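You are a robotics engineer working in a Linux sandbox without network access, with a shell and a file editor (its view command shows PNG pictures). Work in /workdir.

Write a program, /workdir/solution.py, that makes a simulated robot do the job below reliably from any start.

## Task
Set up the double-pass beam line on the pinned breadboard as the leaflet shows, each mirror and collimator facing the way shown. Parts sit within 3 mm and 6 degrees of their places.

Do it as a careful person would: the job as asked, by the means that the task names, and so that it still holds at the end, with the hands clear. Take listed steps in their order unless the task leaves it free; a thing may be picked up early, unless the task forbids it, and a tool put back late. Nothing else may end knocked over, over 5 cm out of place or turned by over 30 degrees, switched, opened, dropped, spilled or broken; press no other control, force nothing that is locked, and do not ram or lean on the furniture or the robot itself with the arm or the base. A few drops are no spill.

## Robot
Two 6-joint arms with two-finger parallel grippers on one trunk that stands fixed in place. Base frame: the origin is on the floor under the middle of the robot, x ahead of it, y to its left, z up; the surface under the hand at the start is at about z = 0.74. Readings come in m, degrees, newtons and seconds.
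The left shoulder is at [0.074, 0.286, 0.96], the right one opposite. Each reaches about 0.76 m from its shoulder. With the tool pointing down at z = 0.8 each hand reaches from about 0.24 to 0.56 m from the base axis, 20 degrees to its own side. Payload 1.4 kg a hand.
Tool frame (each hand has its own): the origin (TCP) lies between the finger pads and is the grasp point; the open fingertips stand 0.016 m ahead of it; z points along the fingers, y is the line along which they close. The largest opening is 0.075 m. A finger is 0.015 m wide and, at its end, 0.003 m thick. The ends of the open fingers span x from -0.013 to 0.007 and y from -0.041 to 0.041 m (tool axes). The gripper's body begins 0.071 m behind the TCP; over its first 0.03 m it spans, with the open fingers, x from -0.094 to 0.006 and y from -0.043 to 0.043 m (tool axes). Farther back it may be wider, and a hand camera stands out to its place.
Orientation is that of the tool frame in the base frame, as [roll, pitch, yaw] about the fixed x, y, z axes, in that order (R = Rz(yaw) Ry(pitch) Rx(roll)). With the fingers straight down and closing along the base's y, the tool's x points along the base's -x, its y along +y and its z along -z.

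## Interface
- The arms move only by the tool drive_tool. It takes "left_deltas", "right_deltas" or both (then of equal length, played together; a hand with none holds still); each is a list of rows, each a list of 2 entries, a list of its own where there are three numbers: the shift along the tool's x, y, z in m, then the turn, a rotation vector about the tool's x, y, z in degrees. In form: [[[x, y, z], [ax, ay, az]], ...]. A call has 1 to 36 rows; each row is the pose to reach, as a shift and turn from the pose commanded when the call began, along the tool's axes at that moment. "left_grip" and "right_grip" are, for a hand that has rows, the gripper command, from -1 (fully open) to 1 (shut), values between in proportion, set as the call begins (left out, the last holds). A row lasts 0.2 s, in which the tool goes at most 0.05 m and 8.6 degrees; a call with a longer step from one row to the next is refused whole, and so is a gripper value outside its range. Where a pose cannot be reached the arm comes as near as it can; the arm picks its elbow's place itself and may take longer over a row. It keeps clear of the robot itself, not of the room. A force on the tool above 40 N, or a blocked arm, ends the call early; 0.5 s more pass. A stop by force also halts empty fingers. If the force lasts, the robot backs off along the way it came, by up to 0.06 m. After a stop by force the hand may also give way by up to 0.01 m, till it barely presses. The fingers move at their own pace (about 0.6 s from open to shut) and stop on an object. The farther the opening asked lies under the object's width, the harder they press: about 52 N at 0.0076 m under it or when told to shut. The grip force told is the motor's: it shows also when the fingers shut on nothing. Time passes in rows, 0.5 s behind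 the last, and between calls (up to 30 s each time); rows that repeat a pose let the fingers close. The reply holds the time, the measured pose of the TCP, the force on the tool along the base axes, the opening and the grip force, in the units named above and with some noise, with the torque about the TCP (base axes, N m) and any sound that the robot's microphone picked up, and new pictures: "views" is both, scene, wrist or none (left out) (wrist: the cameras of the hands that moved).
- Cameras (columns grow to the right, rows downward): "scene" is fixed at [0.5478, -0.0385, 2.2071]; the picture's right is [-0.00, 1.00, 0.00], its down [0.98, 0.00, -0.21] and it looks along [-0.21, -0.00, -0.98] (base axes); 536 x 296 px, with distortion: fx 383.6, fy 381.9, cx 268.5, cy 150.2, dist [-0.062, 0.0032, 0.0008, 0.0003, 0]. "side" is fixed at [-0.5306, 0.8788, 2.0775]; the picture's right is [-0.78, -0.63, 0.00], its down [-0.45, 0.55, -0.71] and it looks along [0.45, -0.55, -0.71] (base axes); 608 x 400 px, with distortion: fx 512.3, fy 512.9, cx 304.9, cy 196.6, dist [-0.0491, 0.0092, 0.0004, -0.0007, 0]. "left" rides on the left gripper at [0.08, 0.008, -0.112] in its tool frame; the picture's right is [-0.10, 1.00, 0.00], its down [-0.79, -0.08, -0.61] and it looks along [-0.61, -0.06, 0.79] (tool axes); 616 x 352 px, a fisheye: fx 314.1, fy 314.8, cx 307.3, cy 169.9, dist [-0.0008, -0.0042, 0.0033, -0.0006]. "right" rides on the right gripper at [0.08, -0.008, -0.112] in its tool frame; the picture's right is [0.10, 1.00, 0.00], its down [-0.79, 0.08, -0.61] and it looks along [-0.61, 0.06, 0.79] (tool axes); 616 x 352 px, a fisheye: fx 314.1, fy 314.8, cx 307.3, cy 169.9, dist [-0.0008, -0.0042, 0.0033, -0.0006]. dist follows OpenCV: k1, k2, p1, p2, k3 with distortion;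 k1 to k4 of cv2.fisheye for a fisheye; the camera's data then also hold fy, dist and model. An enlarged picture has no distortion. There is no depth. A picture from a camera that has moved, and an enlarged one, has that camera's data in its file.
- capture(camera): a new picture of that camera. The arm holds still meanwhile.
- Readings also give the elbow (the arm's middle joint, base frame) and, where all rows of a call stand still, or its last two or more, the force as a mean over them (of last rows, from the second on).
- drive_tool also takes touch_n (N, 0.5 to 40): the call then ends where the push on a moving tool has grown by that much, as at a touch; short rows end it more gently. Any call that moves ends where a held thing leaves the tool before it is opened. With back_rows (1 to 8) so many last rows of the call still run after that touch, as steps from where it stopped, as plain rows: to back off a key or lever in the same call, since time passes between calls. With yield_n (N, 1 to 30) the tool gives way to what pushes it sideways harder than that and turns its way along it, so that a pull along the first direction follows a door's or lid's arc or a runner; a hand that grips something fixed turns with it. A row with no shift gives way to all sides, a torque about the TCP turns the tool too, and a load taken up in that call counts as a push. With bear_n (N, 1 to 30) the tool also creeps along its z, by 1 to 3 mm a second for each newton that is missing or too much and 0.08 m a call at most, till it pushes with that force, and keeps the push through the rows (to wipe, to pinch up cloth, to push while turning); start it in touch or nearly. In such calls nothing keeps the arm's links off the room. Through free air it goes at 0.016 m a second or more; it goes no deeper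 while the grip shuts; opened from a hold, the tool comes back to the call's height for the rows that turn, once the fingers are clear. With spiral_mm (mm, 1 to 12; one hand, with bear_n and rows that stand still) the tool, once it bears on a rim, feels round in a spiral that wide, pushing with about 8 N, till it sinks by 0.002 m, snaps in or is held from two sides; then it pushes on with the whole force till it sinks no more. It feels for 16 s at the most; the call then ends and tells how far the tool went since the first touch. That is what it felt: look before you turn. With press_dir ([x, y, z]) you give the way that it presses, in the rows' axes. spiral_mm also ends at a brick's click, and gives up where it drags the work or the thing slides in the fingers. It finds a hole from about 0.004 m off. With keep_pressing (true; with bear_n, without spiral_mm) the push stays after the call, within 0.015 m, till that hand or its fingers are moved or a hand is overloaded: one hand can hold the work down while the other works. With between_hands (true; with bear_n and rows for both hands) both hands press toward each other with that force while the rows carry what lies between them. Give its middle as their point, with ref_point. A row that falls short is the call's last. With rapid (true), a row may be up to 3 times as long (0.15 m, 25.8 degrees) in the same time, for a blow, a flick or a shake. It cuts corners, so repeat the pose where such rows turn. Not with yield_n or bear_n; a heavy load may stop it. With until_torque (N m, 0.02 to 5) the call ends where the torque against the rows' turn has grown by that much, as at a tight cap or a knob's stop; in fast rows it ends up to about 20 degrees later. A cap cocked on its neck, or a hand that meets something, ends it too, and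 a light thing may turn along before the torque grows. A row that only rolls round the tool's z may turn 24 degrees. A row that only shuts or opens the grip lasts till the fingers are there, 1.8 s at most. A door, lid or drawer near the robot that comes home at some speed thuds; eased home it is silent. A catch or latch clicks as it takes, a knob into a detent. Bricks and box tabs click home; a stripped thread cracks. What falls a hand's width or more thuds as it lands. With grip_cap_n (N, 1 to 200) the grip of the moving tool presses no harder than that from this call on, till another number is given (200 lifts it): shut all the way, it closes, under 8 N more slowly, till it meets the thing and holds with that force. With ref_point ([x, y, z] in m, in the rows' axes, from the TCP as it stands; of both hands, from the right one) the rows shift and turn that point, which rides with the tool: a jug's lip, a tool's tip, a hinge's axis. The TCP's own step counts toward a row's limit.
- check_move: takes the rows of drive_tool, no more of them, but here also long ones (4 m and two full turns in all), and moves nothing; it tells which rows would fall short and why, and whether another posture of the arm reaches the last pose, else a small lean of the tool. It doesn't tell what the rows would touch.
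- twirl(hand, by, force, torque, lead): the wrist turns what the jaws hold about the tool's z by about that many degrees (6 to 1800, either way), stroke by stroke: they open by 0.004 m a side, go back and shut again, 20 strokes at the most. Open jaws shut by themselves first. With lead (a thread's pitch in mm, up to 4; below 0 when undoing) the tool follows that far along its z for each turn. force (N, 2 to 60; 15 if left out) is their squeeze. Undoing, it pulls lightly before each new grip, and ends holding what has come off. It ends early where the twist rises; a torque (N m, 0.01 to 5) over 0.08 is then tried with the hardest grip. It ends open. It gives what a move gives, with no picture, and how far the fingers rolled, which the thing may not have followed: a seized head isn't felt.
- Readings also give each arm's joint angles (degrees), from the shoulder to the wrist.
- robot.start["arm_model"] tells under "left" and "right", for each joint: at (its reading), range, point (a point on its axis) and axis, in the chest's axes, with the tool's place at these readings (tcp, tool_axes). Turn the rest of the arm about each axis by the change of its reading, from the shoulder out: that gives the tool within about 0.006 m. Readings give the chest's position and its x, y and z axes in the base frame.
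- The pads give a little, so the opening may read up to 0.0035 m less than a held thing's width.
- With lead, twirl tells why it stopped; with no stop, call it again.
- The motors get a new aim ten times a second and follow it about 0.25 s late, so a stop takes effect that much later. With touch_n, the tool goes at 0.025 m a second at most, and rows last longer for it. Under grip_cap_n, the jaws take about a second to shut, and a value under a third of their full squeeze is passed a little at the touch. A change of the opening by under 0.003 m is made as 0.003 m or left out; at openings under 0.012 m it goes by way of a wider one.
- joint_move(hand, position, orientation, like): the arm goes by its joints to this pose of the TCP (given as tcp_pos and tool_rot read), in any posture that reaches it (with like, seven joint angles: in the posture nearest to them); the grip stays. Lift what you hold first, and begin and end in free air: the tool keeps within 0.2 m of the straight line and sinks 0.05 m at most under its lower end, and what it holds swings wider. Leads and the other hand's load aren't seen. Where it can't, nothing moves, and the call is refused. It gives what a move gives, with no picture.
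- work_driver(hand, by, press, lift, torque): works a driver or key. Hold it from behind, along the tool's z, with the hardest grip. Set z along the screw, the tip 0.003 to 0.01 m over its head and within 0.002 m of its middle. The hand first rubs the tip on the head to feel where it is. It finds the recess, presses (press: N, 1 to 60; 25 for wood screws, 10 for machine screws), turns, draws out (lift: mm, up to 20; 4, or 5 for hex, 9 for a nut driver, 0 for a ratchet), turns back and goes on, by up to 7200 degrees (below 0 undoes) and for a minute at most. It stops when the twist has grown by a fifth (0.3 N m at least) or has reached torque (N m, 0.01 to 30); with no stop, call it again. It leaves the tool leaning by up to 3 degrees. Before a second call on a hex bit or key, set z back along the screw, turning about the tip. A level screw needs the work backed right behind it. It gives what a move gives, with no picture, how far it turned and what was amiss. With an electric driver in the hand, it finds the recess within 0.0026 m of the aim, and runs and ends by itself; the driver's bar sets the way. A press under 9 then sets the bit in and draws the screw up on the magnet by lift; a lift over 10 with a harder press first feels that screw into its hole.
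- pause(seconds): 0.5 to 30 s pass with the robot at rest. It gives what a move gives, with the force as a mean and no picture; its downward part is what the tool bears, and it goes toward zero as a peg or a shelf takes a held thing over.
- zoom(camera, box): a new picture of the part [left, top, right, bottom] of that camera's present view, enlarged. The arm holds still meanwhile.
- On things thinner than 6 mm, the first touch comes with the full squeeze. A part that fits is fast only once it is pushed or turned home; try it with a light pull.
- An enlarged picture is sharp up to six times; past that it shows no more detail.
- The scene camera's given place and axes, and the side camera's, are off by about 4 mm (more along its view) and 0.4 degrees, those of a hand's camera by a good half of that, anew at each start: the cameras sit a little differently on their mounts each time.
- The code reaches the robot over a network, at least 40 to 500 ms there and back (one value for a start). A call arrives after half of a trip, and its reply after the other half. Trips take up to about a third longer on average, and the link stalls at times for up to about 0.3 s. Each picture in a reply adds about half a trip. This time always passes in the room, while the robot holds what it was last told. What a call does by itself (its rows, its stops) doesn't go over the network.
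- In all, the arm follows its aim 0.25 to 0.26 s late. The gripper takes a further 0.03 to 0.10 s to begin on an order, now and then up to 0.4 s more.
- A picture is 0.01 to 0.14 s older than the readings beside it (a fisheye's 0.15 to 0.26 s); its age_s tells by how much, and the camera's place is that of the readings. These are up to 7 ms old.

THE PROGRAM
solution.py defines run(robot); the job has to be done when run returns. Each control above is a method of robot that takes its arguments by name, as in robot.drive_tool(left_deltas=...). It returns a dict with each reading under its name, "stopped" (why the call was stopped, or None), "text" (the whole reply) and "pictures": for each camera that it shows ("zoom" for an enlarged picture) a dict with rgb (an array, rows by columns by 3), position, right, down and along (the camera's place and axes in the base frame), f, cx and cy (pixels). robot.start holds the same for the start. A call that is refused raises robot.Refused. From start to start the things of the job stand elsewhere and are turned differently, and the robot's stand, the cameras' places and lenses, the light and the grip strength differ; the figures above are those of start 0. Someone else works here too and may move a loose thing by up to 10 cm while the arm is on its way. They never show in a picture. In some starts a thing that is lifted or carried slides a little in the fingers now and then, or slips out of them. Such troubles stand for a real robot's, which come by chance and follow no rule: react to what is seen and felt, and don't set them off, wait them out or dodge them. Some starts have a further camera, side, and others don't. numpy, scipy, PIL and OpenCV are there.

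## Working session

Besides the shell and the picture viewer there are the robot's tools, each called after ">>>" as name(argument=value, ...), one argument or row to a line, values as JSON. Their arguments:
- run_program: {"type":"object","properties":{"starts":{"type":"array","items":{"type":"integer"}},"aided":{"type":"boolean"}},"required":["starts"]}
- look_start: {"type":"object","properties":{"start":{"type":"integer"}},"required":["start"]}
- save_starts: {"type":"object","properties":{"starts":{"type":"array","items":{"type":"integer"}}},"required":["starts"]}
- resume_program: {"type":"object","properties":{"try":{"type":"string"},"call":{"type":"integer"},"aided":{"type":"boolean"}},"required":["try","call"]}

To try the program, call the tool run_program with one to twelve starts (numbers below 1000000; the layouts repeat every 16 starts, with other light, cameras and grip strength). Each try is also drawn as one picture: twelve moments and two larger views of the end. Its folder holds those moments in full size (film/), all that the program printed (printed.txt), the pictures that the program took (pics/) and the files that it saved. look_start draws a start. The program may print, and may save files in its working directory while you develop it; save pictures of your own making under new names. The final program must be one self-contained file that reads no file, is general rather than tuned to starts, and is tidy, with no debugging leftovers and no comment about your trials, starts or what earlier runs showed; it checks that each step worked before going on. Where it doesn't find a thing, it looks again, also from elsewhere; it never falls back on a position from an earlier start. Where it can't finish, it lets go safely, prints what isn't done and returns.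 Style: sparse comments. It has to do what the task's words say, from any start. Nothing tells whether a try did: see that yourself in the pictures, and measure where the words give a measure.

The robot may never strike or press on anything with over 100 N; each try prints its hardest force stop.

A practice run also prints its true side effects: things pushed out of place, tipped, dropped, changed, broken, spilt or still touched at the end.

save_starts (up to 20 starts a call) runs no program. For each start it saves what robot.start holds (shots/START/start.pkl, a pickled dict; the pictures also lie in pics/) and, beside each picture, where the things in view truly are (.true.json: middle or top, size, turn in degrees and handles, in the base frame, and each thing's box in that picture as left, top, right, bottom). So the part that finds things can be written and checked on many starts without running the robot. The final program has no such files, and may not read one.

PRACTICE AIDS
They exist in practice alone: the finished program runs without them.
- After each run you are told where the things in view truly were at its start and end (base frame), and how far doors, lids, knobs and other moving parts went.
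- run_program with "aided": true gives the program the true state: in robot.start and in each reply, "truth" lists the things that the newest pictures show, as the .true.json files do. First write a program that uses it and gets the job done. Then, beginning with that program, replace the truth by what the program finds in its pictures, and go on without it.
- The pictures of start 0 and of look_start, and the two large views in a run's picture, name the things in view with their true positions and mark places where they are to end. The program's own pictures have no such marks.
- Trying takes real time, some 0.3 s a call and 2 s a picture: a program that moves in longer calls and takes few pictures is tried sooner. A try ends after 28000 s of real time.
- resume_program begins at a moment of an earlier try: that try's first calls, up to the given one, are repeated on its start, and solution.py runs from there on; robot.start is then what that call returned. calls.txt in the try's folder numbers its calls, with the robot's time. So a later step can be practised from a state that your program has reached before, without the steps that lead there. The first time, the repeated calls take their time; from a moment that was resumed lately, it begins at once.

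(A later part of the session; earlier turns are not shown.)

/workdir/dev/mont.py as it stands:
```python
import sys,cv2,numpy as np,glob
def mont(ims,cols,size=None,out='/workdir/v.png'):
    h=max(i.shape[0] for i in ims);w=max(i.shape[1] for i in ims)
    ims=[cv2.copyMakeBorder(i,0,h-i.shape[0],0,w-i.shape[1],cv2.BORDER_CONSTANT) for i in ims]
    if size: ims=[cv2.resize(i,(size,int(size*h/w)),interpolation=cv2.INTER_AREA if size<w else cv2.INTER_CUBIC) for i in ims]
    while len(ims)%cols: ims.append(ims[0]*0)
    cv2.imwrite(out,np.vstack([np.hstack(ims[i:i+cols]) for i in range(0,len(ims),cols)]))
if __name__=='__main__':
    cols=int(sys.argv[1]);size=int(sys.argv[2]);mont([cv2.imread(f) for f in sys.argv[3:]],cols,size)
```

View /workdir/v.png

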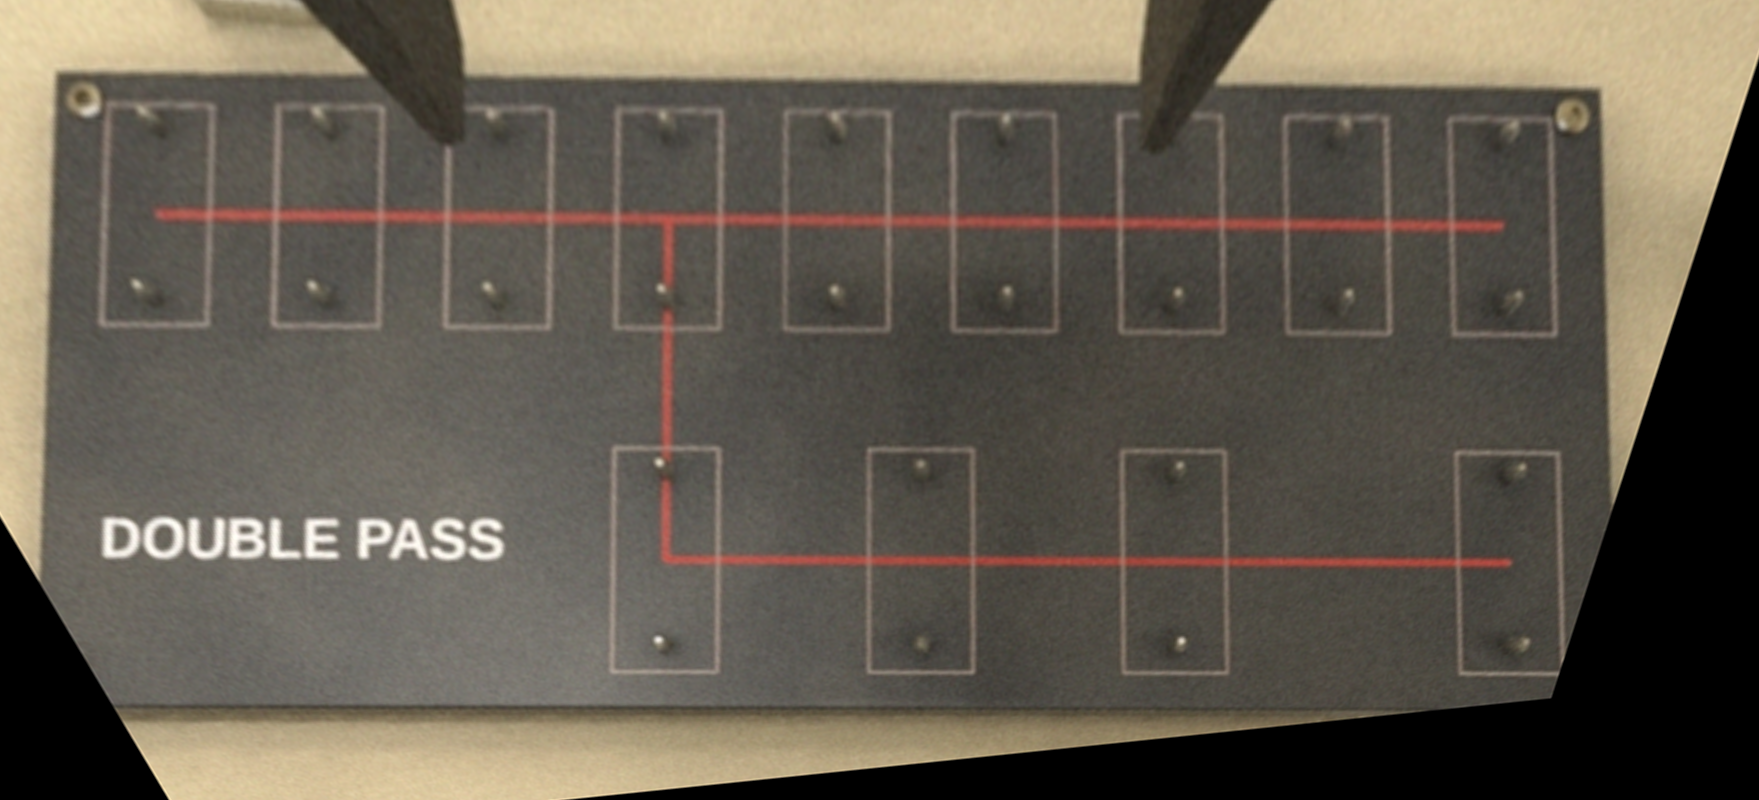

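View /workdir/v2.png

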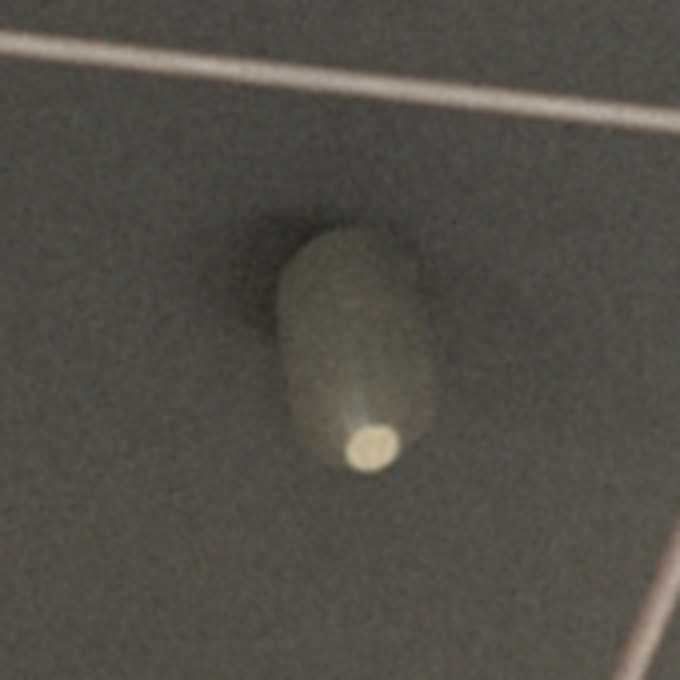

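```bash
cd /workdir/dev; python3 - <<'E'
import pickle,cv2,numpy as np
from mont import mont
L=pickle.load(open('../runs/006_start0/log.pkl','rb'))
ims=[]
for i in [52,5,23,14,31,35,29,17,67,8,44,47]:
    im=cv2.rotate(L[i]['pic']['rgb'][:,:,::-1].copy(),cv2.ROTATE_180)[110:520,100:510]
    im=(255*(im/255.)**0.65).astype(np.uint8)
    ims.append(im)
mont(ims,4,490,'/workdir/v.png')
E
```

```text
(no output)
```

View /workdir/v.png

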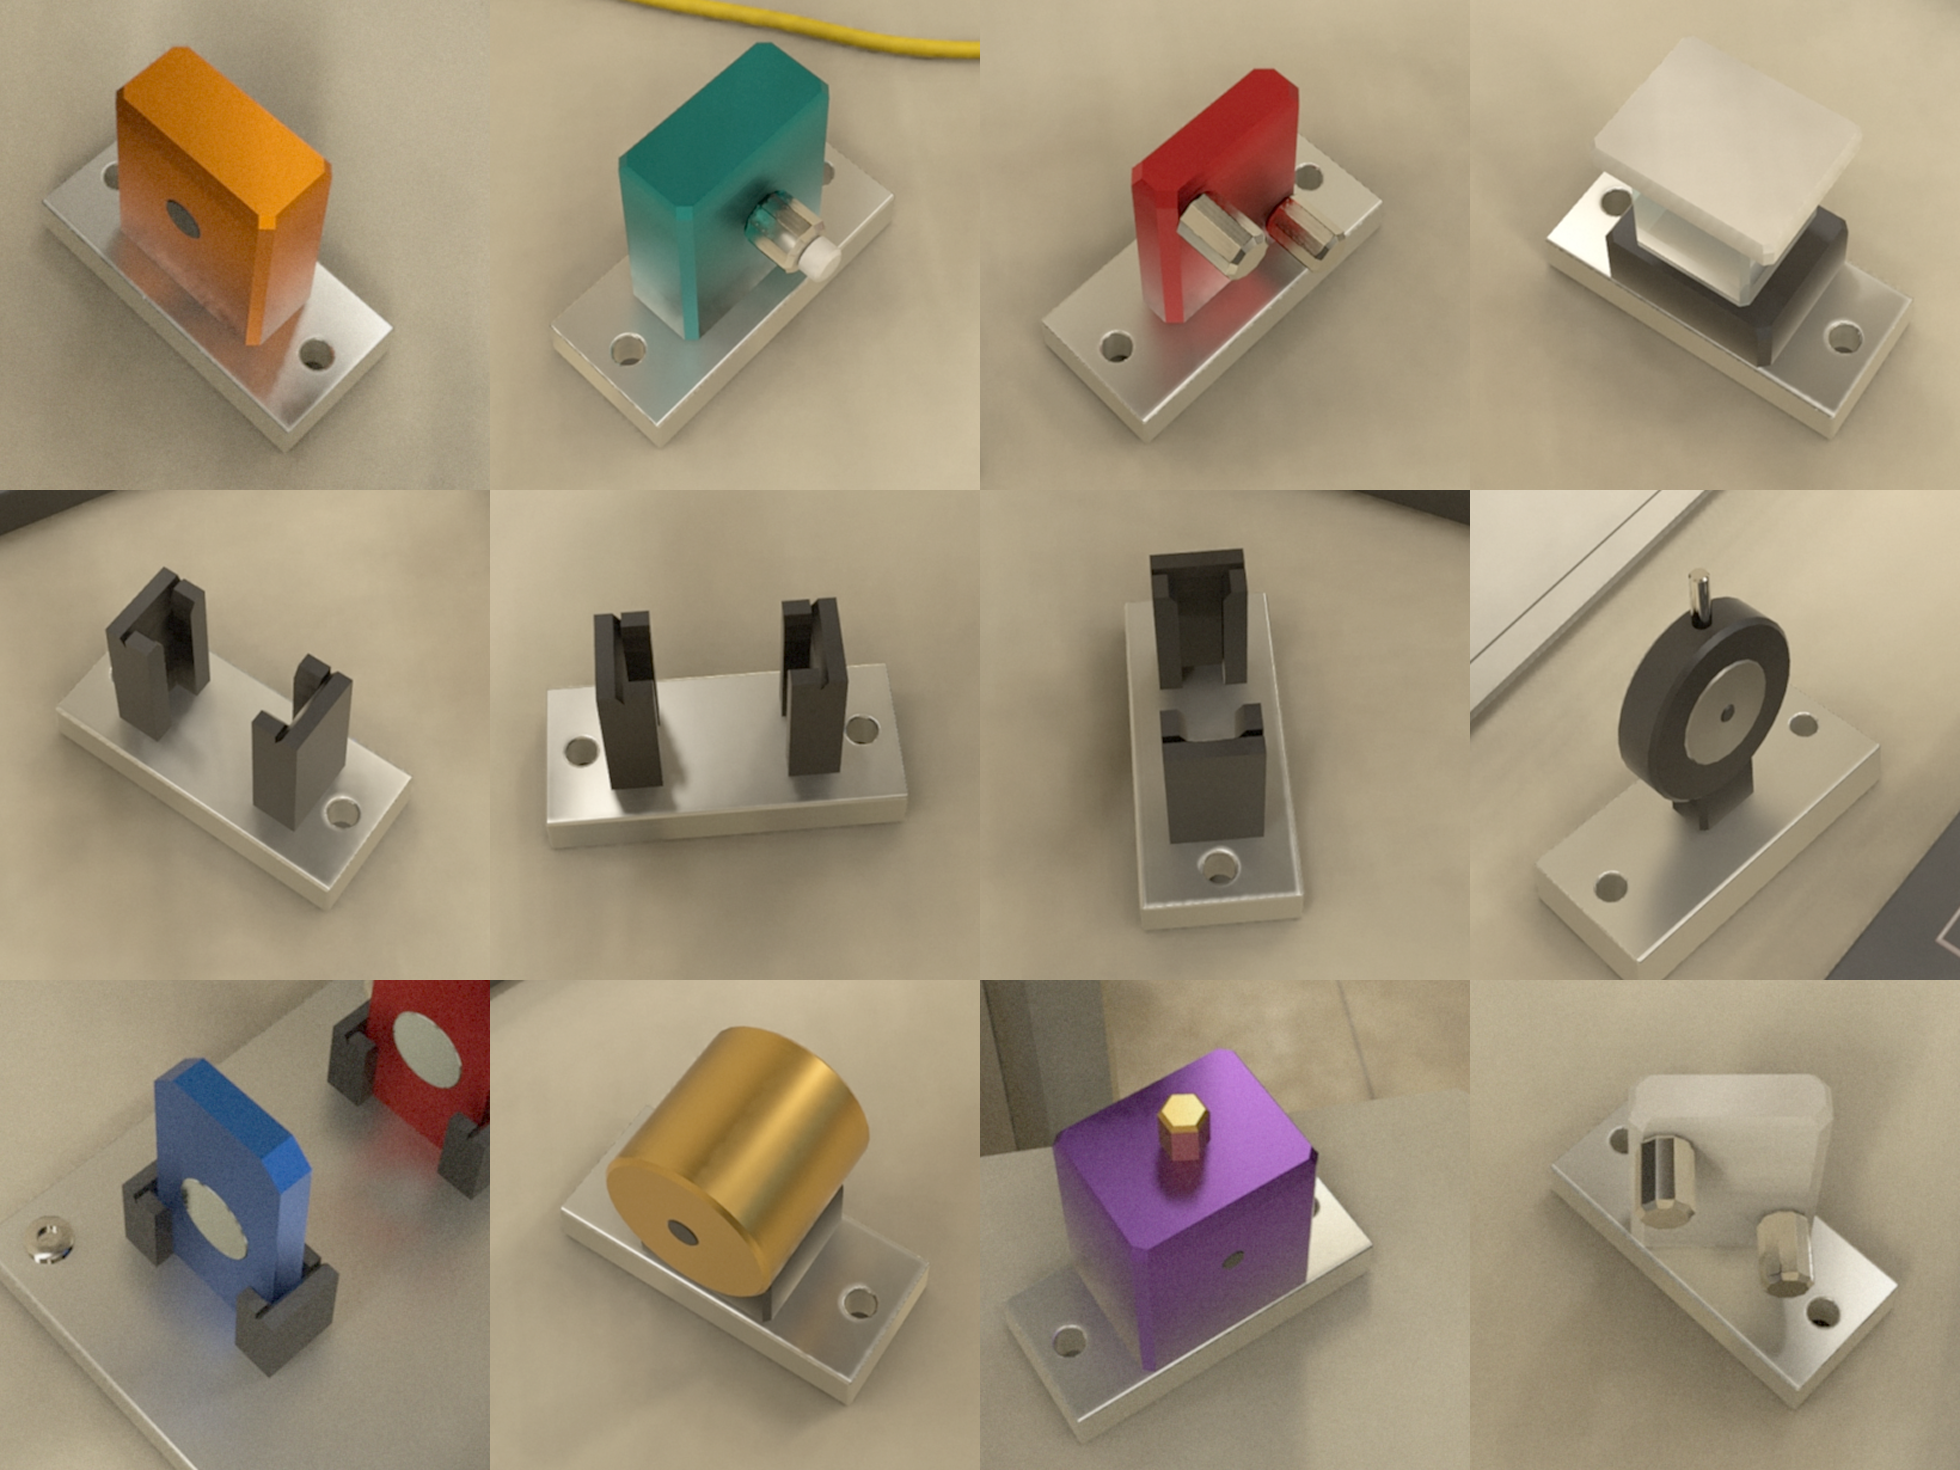

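```bash
cd /workdir/dev; cat > core0.py <<'E'
import numpy as np, cv2
from scipy.spatial import ConvexHull
from scipy.spatial.transform import Rotation as Ro
np.set_printoptions(precision=3,suppress=True,linewidth=170)
def pose(R=np.eye(3),p=(0,0,0)):
    T=np.eye(4);T[:3,:3]=R;T[:3,3]=p;return T
def inv(T): return pose(T[:3,:3].T,-T[:3,:3].T@T[:3,3])
def rz(a): return Ro.from_euler('z',a,degrees=True).as_matrix()
def app(T,P): return np.asarray(P)@T[:3,:3].T+T[:3,3]
def twist(x): return pose(Ro.from_rotvec(x[3:]).as_matrix(),x[:3])
def block(x0,x1,y0,y1,z0,z1,c=0,t=0):
    pts=[]
    for z,k in ([(z0,0),(z1-t,0),(z1,t)] if t else [(z0,0),(z1,0)]):
        for x,sx in((x0,1),(x1,-1)):
            for y,sy in((y0,1),(y1,-1)):
                pts+=[(x+sx*(c+k*.41),y+sy*k,z),(x+sx*k,y+sy*(c+k*.41),z)] if c else [(x+sx*k,y+sy*k,z)]
    return np.array(pts,float)
def rod(axis,a,b,u,v,r,n=24,ph=0):
    t=np.arange(n)*2*np.pi/n+ph
    ring=np.c_[u+r*np.cos(t),v+r*np.sin(t)]
    return np.vstack([np.insert(ring,axis,w,axis=1) for w in(a,b)])
def disc(axis,w,u,v,r,sign,n=20):
    return rod(axis,w,w,u,v,r,n)[:n],np.eye(3)[axis]*sign
class Shape:
    def __init__(s,solids,discs=(),step=1.2):
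        s.V=np.vstack(list(solids)+[d[0] for d in discs])/1000
        s.planes=[];rows=[];off=0
        for k,P in enumerate(solids):
            h=ConvexHull(P);eq=h.equations
            s.planes.append(np.unique(np.round(eq/[1,1,1,1000],7),axis=0))
            for f,(tri,nb) in enumerate(zip(h.simplices,h.neighbors)):
                for m in range(3):
                    g=nb[m];cos=eq[f,:3]@eq[g,:3]
                    if g>f and cos<0.9999:
                        i,j=np.delete(tri,m);rows.append((off+i,off+j,eq[f,:3],eq[g,:3],cos<0.85,k))
            off+=len(P)
        for k,(P,n) in enumerate(discs):
            rows+=[(off+i,off+(i+1)%len(P),n,n,True,-1-k) for i in range(len(P))];off+=len(P)
        S=[]
        for r in rows:
            L=np.linalg.norm(s.V[r[0]]-s.V[r[1]])*1000
            if L<0.6: continue
            n=max(1,int(round(L/step)));S+=[r+((m+.5)/n,) for m in range(n)]
        s.i,s.j,s.A,s.B,s.sharp,s.own,s.t=[np.array(c) for c in zip(*S)]
        s.P=s.at(s.V);s.D=s.V[s.j]-s.V[s.i];s.D/=np.linalg.norm(s.D,axis=1)[:,None]
    def at(s,V): return V[s.i]*(1-s.t[:,None])+V[s.j]*s.t[:,None]
    def hides(s,P,eye,grow=-0.00015):
        out=np.zeros(len(P),bool)
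        for pl in s.planes:
            a=P@pl[:,:3].T+pl[:,3]-grow;b=pl[:,:3]@eye+pl[:,3]-grow
            with np.errstate(all='ignore'): t=a/(a-b)
            t0=np.where((a>0)&(b<=0),t,0).max(1);t1=np.where((a<=0)&(b>0),t,1).min(1)
            out|=(t0<t1)&~((a>0)&(b>0)).any(1)
        return out
    def visible(s,eye):
        v=eye-s.P;v/=np.linalg.norm(v,axis=1)[:,None];a=(v*s.A).sum(1);b=(v*s.B).sum(1)
        sil=(a>0)!=(b>0);k=np.flatnonzero(sil|(s.sharp&(a>0.15)&(b>0.15)))
        k=k[~s.hides(s.P[k],eye)]
        return k,sil[k]
class View:
    def __init__(s,p):
        s.rgb=p['rgb'];s.f=p['f'];s.c=np.array([p['cx'],p['cy']])
        u,_,vt=np.linalg.svd(np.array([p['right'],p['down'],p['along']]).T)
        s.T=pose(u@vt,p['position'])
        s.im=cv2.GaussianBlur(np.sqrt(s.rgb.astype(np.float32)/255+0.02),(0,0),0.8)
    def px(s,Pc): return s.c+s.f*Pc[...,:2]/Pc[...,2:]
    def sample(s,im,U):
        U=U.astype(np.float32)-OFF
        return cv2.remap(im,U[...,0],U[...,1],cv2.INTER_LINEAR,borderMode=cv2.BORDER_REPLICATE)
    def lines(s,T,P,D):
        Pc=app(T,P);u=s.px(Pc);d=s.px(app(T,P+1e-4*D))-u;d/=np.linalg.norm(d,axis=1)[:,None]+1e-12
        return Pc,u,d,np.c_[-d[:,1],d[:,0]]
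    def profile(s,u,d,n,r,ridge=0):
        k=np.arange(-r-4,r+5)
        pr=sum(s.sample(s.im,u[:,None]+k[None,:,None]*n[:,None]+w*d[:,None]) for w in(-2,0,2))/3
        if ridge: 
            g=pr[...,0];m=ridge
            return np.maximum(0,np.minimum(g[:,4:-4]-g[:,4-m:len(k)-4-m],g[:,4:-4]-g[:,4+m:len(k)-4+m]))+0.3*(g[:,4:-4]-(g[:,3:-5]+g[:,5:-3])/2)
        return np.linalg.norm(pr[:,5:-3]-pr[:,3:-5],axis=2)/2
OFF=0.0
def peaks(g,sig,floor=0.004,cap=0.03):
    r=g.shape[1]//2;k=np.arange(-r+1,r);m=g[:,1:-1]
    sc=np.where((m>=g[:,:-2])&(m>=g[:,2:])&(m>floor),(np.minimum(m,cap)+0.15*m)*np.exp(-.5*(k/sig)**2),0)
    b=sc.argmax(1);i=np.arange(len(g));l,c,h=g[i,b],g[i,b+1],g[i,b+2]
    return k[b]+0.5*(l-h)/np.minimum(l-2*c+h,-1e-9),np.where(sc[i,b]>0,np.minimum(c/cap,1),0)
def jac(v,T,P,Pc,n):
    g=np.c_[n,-(n*Pc[:,:2]).sum(1)/Pc[:,2]]*(v.f/Pc[:,2:]);g=g@T[:3,:3]
    return np.c_[g,np.cross(P,g)],g
def measure(v,sh,T,r):
    k,sil=sh.visible(inv(T)[:3,3]);Pc,u,d,n=v.lines(T,sh.P[k],sh.D[k])
    e,w=peaks(v.profile(u,d,n,r+1),r*0.7)
    w=w*np.where(sil,1,0.4)*((u>6)&(u<np.array(v.rgb.shape[1::-1])-6)).all(1)
    J,g=jac(v,T,sh.P[k],Pc,n);return k,e,w,J,g
def fit(v,sh,T,radii,pri=np.array([100,100,100,10,10,10.])):
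    for r in radii:
        k,e,w,J,g=measure(v,sh,T,r);x=np.zeros(6)
        for it in range(4):
            ww=w/(1+((e-J@x)/max(0.6,r*0.3))**2)**2
            x=np.linalg.solve(J.T@(J*ww[:,None])+np.diag(pri**2*r*r),J.T@(ww*e))
        T=T@twist(x)
    return T,float(np.mean(w*np.exp(-.5*((e-J@x)/0.8)**2)))
def shift_search(v,sh,T,R=110,st=3):
    gx=cv2.Sobel(v.im,cv2.CV_32F,1,0)/8;gy=cv2.Sobel(v.im,cv2.CV_32F,0,1)/8
    maps=[cv2.GaussianBlur(cv2.dilate(np.minimum(np.linalg.norm(gx*np.cos(a)+gy*np.sin(a),axis=2),0.025)-0.5*np.minimum(np.linalg.norm(-gx*np.sin(a)+gy*np.cos(a),axis=2),0.025),np.ones((5,5))),(0,0),1.5) for a in np.arange(8)*np.pi/8]
    maps=np.pad(np.array(maps),((0,0),(300,300),(300,300)));best=(-1,)
    for dz in(0.94,0.97,1,1.03,1.06):
      for dy in(-4,-2,0,2,4):
        T1=T@pose(rz(dy));T1[:3,3]*=dz
        k,sil=sh.visible(inv(T1)[:3,3]);k=k[sil][::2];Pc,u,d,n=v.lines(T1,sh.P[k],sh.D[k])
        b=np.round(np.arctan2(n[:,1],n[:,0])/(np.pi/8)).astype(int)%8;u=np.round(u).astype(int)+300
        acc=sum(maps[bb,y-R:y+R+1:st,x-R:x+R+1:st] for bb,(x,y) in zip(b,u))/len(k)
        iy,ix=np.unravel_index(acc.argmax(),acc.shape)
        if acc.max()>best[0]: best=(acc.max(),T1,np.array([ix*st-R,iy*st-R]))
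    _,T1,sft=best;c=app(T1,[0,0,0.02]);a=c/np.linalg.norm(c);b=np.r_[(v.px(c)+sft-v.c)/v.f,1];b/=np.linalg.norm(b)
    return pose(Ro.from_rotvec(np.cross(a,b)).as_matrix())@T1
def draw(v,sh,T,im=None,sc=2):
    if im is None: im=cv2.resize((255*(v.rgb[:,:,::-1]/255.)**0.7).astype(np.uint8),None,fx=sc,fy=sc,interpolation=cv2.INTER_CUBIC)
    k,sil=sh.visible(inv(T)[:3,3])
    for (x,y),s in zip(v.px(app(T,sh.P[k])),sil): cv2.circle(im,(int((x-OFF+.5)*sc*8-4),int((y-OFF+.5)*sc*8-4)),9,(0,255,0) if s else (255,0,255),-1,cv2.LINE_AA,3)
    return im
E
cat > mod0.py <<'E'
from core0 import *
def base(p): return [block(-12,12,-27,27,0,p['h'])],[disc(2,p['h'],0,s*p['hy'],p['hr'],1) for s in(1,-1)]
def rotz(P,a): return P@rz(a).T
def collim(p):
    S,D=base(p)
    return S+[block(p['x0'],p['x1'],-p['w'],p['w'],p['h'],p['top'],p['c'],p['t']),rod(0,p['k1'],p['x0'],0,p['bz'],p['kr'],12),rod(0,-20,p['k1'],0,p['bz'],p['kr2'],12)],D+[disc(0,p['x1']+.2,0,p['bz'],p['ar'],1)]
def shutter(p):
    S,D=base(p)
    return S+[block(-p['x1'],p['x1'],-p['w'],p['w'],p['h'],p['top'],p['c'],p['t'])],D+[disc(0,s*(p['x1']+.2),0,p['bz'],p['ar'],s) for s in(1,-1)]
def modul(p):
    S,D=shutter(p);return S+[rod(2,p['top'],p['t2'],0,0,p['kr'],12)],D
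def isol(p):
    S,D=base(p)
    return S+[rod(0,-p['x1'],p['x1'],0,p['bz'],p['r'],32),block(-p['bx'],p['bx'],-p['by'],p['by'],p['h'],p['bt'],1)],D+[disc(0,s*(p['x1']+.2),0,p['bz'],p['ar'],s) for s in(1,-1)]
def split(p):
    S,D=base(p)
    return S+[block(-p['bx'],p['bx'],-p['by'],p['by'],p['h'],p['bt'],p['c']),block(-p['g'],p['g'],-p['g'],p['g'],p['bt'],p['c0'],0.6),block(-p['cx'],p['cx'],-p['cy'],p['cy'],p['c0'],p['top'],p['c2'])],D
def iris(p):
    S,D=base(p)
    return S+[rod(0,-p['x1'],p['x1'],0,p['bz'],p['r'],32),block(-p['bx'],p['bx'],-p['by'],p['by'],p['h'],17,0.8),rod(2,42,54,0,0,p['kr'],8)],D+[disc(0,s*(p['x1']+.2),0,p['bz'],p['ar'],s,32) for s in(1,-1)]
def mirror(p,a=0):
    S,D=base(p)
    B=[block(p['x0'],p['x1'],-p['w'],p['w'],p['h'],p['top'],p['c'],p['t']),rod(0,p['x0']-p['mt'],p['x0'],0,p['bz'],p['mr'],32)]+[rod(0,p['x1'],p['k1'],-s*p['ky'],p['bz']+s*p['kz'],p['kr'],10) for s in(1,-1)]
    return S+[rotz(b,a) for b in B],D
def posts(p,z0):
    return [block(-p['px'],p['px'],s*p['y1'],s*p['y2'],z0,p['pt']) for s in(1,-1)]+[block(q*p['sx'],q*p['px'],s*p['y0'],s*p['y1'],z0,p['pt']) for s in(1,-1) for q in(1,-1)]
def holder(p):
    S,D=base(p);return S+posts(p,p['h']),D
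def frame(p):
    w,c,t=p['w'],p['c'],p['top']
    o=np.array([(-w,0),(w,0),(w,t-c),(w-c,t),(c-w,t),(-w,t-c)])
    return [np.vstack([np.insert(o,0,x,axis=1) for x in(-p['x1'],p['x1'])])]+posts(p,0),[disc(0,s*(p['x1']+.2),0,p['bz'],p['ar'],s,24) for s in(1,-1)]
B=dict(h=6,hy=21,hr=2.4)
M={'collimator':(collim,dict(B,x0=-6,x1=7,w=15,top=46,c=1.5,t=1,k1=-16,bz=30,kr=4,kr2=2.5,ar=5)),
'shutter block':(shutter,dict(B,x1=6,w=15,top=46,c=1.5,t=1,bz=30,ar=3)),
'modulator':(modul,dict(B,x1=12,w=15,top=44,c=1.5,t=1,bz=30,ar=2,t2=52,kr=3)),
'isolator':(isol,dict(B,x1=14,bz=30,r=14,bx=12,by=12,bt=18,ar=2.5)),
'splitter block':(split,dict(B,bx=12,by=14,bt=18,c=1.5,g=10,c0=41,cx=12,cy=14,top=45,c2=1)),
'iris mount':(iris,dict(B,x1=3,bz=30,r=14,bx=3,by=6,kr=1.5,ar=8)),
'end mirror':(mirror,dict(B,x0=-4,x1=4,w=14,top=46,c=2,t=1.5,mt=1.5,bz=30,mr=11,k1=16,ky=9,kz=9,kr=4)),
'folding mirror':(lambda p:mirror(p,225),dict(B,x0=-4,x1=4,w=14,top=46,c=2,t=1.5,mt=1.5,bz=30,mr=11,k1=16,ky=9,kz=9,kr=4)),
'slotted holder':(holder,dict(B,px=7.5,y0=10,y1=14,y2=17,pt=34,sx=4)),
'frame':(frame,dict(w=13,c=3,top=48,x1=3,bz=24,ar=7,px=7,y0=10,y1=14,y2=17,pt=14,sx=3.7)),
}
E
cat > bundle.py <<'E'
import pickle,sys
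from mod0 import *
from mont import mont
L=pickle.load(open('../runs/006_start0/log.pkl','rb'))
OFFS={'collimator':(-4,0),'end mirror':(2,0),'folding mirror':(-4.5,0)}
ims=[];out={}
for name,(fn,p) in M.items():
    if len(sys.argv)>1 and name.split()[0] not in sys.argv[1:]: continue
    E=[e for e in L if name in e['tag'] or (name=='frame' and 'quarter' in e['tag'])][:12]
    p={k:float(v) for k,v in p.items()};sh=Shape(*fn(p));Vs=[];Ts=[]
    for e in E:
        v=View(e['pic']);t=e['thing'];R=rz(t['yaw']);c=np.array(t['centre']);c[2]=t['foot_top_z'][0]
        c-=R@np.r_[OFFS.get(name,(0,0)),0]/1000
        T=shift_search(v,sh,inv(v.T)@pose(R,c));T,s=fit(v,sh,T,[10,8,6,6,4,4]);Vs.append(v);Ts.append(T)
    keys=list(p);p0=dict(p)
    for r in[10,10,8,8,8,6,6,6,5,5,4,4,3,3,3,2,2,2]:
        sh=Shape(*fn(p));dP=[]
        for k in keys:
            S,D=fn(dict(p,**{k:p[k]+0.01}));dP.append((sh.at(np.vstack(S+[d[0] for d in D])/1000)-sh.P)/0.01)
        dP=np.array(dP);N=len(keys)+6*len(E);Js=[];es=[];ws=[]
        for i,(v,T) in enumerate(zip(Vs,Ts)):
            k,e,w,J,g=measure(v,sh,T,r);F=np.zeros((len(k),N));F[:,:len(keys)]=np.einsum('kni,ni->nk',dP[:,k],g);F[:,len(keys)+6*i:][:,:6]=J
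            Js.append(F);es.append(e);ws.append(w)
        F=np.vstack(Js);e=np.concatenate(es);w=np.concatenate(ws);x=np.zeros(N)
        pr=np.r_[[100 if k=='top' and name in('collimator','shutter block','frame','end mirror','folding mirror') else 3. for k in keys],np.tile([100,100,100,10,10,10.],len(E))]
        for it in range(4):
            ww=w/(1+((e-F@x)/max(0.6,r*0.3))**2)**2
            x=np.linalg.solve(F.T@(F*ww[:,None])+np.diag(pr**2*r),F.T@(ww*e))
        for i,k in enumerate(keys): p[k]+=x[i]
        Ts=[T@twist(x[len(keys)+6*i:][:6]) for i,T in enumerate(Ts)]
    print(name,{k:round(float(v),2) for k,v in p.items()});sh=Shape(*fn(p))
    print('   ',[round(fit(v,sh,T,[2])[1],2) for v,T in zip(Vs,Ts)])
    out[name]=(p,Ts)
    for i in ([0,len(E)-1] if len(sys.argv)==1 else range(min(len(E),6))):
        im=draw(Vs[i],sh,Ts[i]);u=(Vs[i].px(app(Ts[i],[0,0,.02]))*2).astype(int).clip(380,1232-380)
        ims.append(cv2.rotate(im[u[1]-380:u[1]+380,u[0]-380:u[0]+380],cv2.ROTATE_180))
mont(ims,5 if len(sys.argv)==1 else 4,390 if len(sys.argv)==1 else 480)
E
time python3 bundle.py
```

```text
collimator {'h': 7.79, 'hy': 21.65, 'hr': 2.49, 'x0': -6.97, 'x1': 7.07, 'w': 15.04, 'top': 45.99, 'c': 1.51, 't': 1.06, 'k1': -15.92, 'bz': 30.17, 'kr': 4.04, 'kr2': 2.74, 'ar': 5.2}
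    [0.36, 0.51, 0.47, 0.45, 0.43, 0.46, 0.51, 0.43, 0.5, 0.45, 0.47]
shutter block {'h': 8.09, 'hy': 21.66, 'hr': 2.58, 'x1': 6.51, 'w': 15.11, 'top': 45.99, 'c': 0.96, 't': 0.35, 'bz': 29.29, 'ar': 3.48}
    [0.46, 0.48, 0.46, 0.39]
modulator {'h': 9.02, 'hy': 22.32, 'hr': 2.52, 'x1': 12.02, 'w': 15.03, 'top': 43.15, 'c': 1.48, 't': 0.83, 'bz': 29.92, 'ar': 1.86, 't2': 50.48, 'kr': 3.48}
    [0.49, 0.46, 0.46, 0.46, 0.47]
isolator {'h': 7.75, 'hy': 21.69, 'hr': 2.51, 'x1': 13.62, 'bz': 29.37, 'r': 14.05, 'bx': 11.3, 'by': 11.8, 'bt': 20.39, 'ar': 2.54}
    [0.58, 0.58, 0.58, 0.49, 0.54]
splitter block {'h': 7.41, 'hy': 21.74, 'hr': 2.57, 'bx': 11.51, 'by': 15.13, 'bt': 18.96, 'c': 0.75, 'g': 10.03, 'c0': 38.4, 'cx': 12.33, 'cy': 14.94, 'top': 43.18, 'c2': 0.92}
    [0.51, 0.31, 0.56, 0.44, 0.41]
iris mount {'h': 7.44, 'hy': 21.59, 'hr': 2.41, 'x1': 3.24, 'bz': 29.66, 'r': 14.99, 'bx': 3.23, 'by': 5.96, 'kr': 1.51, 'ar': 8.07}
    [0.57, 0.47]
end mirror {'h': 7.9, 'hy': 21.65, 'hr': 2.48, 'x0': -4.06, 'x1': 4.96, 'w': 14.06, 'top': 45.99, 'c': 2.04, 't': 1.41, 'mt': 0.59, 'bz': 29.57, 'mr': 10.02, 'k1': 15.33, 'ky': 9.0, 'kz': 11.21, 'kr': 4.05}
    [0.42, 0.51, 0.48, 0.42, 0.45, 0.47]
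folding mirror {'h': 7.61, 'hy': 21.54, 'hr': 2.48, 'x0': -4.02, 'x1': 5.08, 'w': 14.12, 'top': 45.99, 'c': 2.03, 't': 1.35, 'mt': 1.41, 'bz': 29.52, 'mr': 10.46, 'k1': 15.86, 'ky': 8.95, 'kz': 11.05, 'kr': 3.95}
    [0.45, 0.43, 0.43, 0.45, 0.44]
slotted holder {'h': 7.57, 'hy': 21.74, 'hr': 2.54, 'px': 7.02, 'y0': 9.5, 'y1': 13.57, 'y2': 17.33, 'pt': 33.64, 'sx': 3.35}
    [0.51, 0.69, 0.65, 0.51, 0.5, 0.75, 0.66, 0.49, 0.5, 0.53, 0.7, 0.54]
frame {'w': 13.13, 'c': 4.02, 'top': 48.0, 'x1': 3.01, 'bz': 21.82, 'ar': 7.31, 'px': 7.02, 'y0': 9.51, 'y1': 14.61, 'y2': 17.31, 'pt': 16.06, 'sx': 3.33}
    [0.72, 0.64, 0.62, 0.55, 0.53, 0.69, 0.64, 0.63, 0.53, 0.54]
real	0m23.778s
user	0m27.720s
sys	0m1.353s
```

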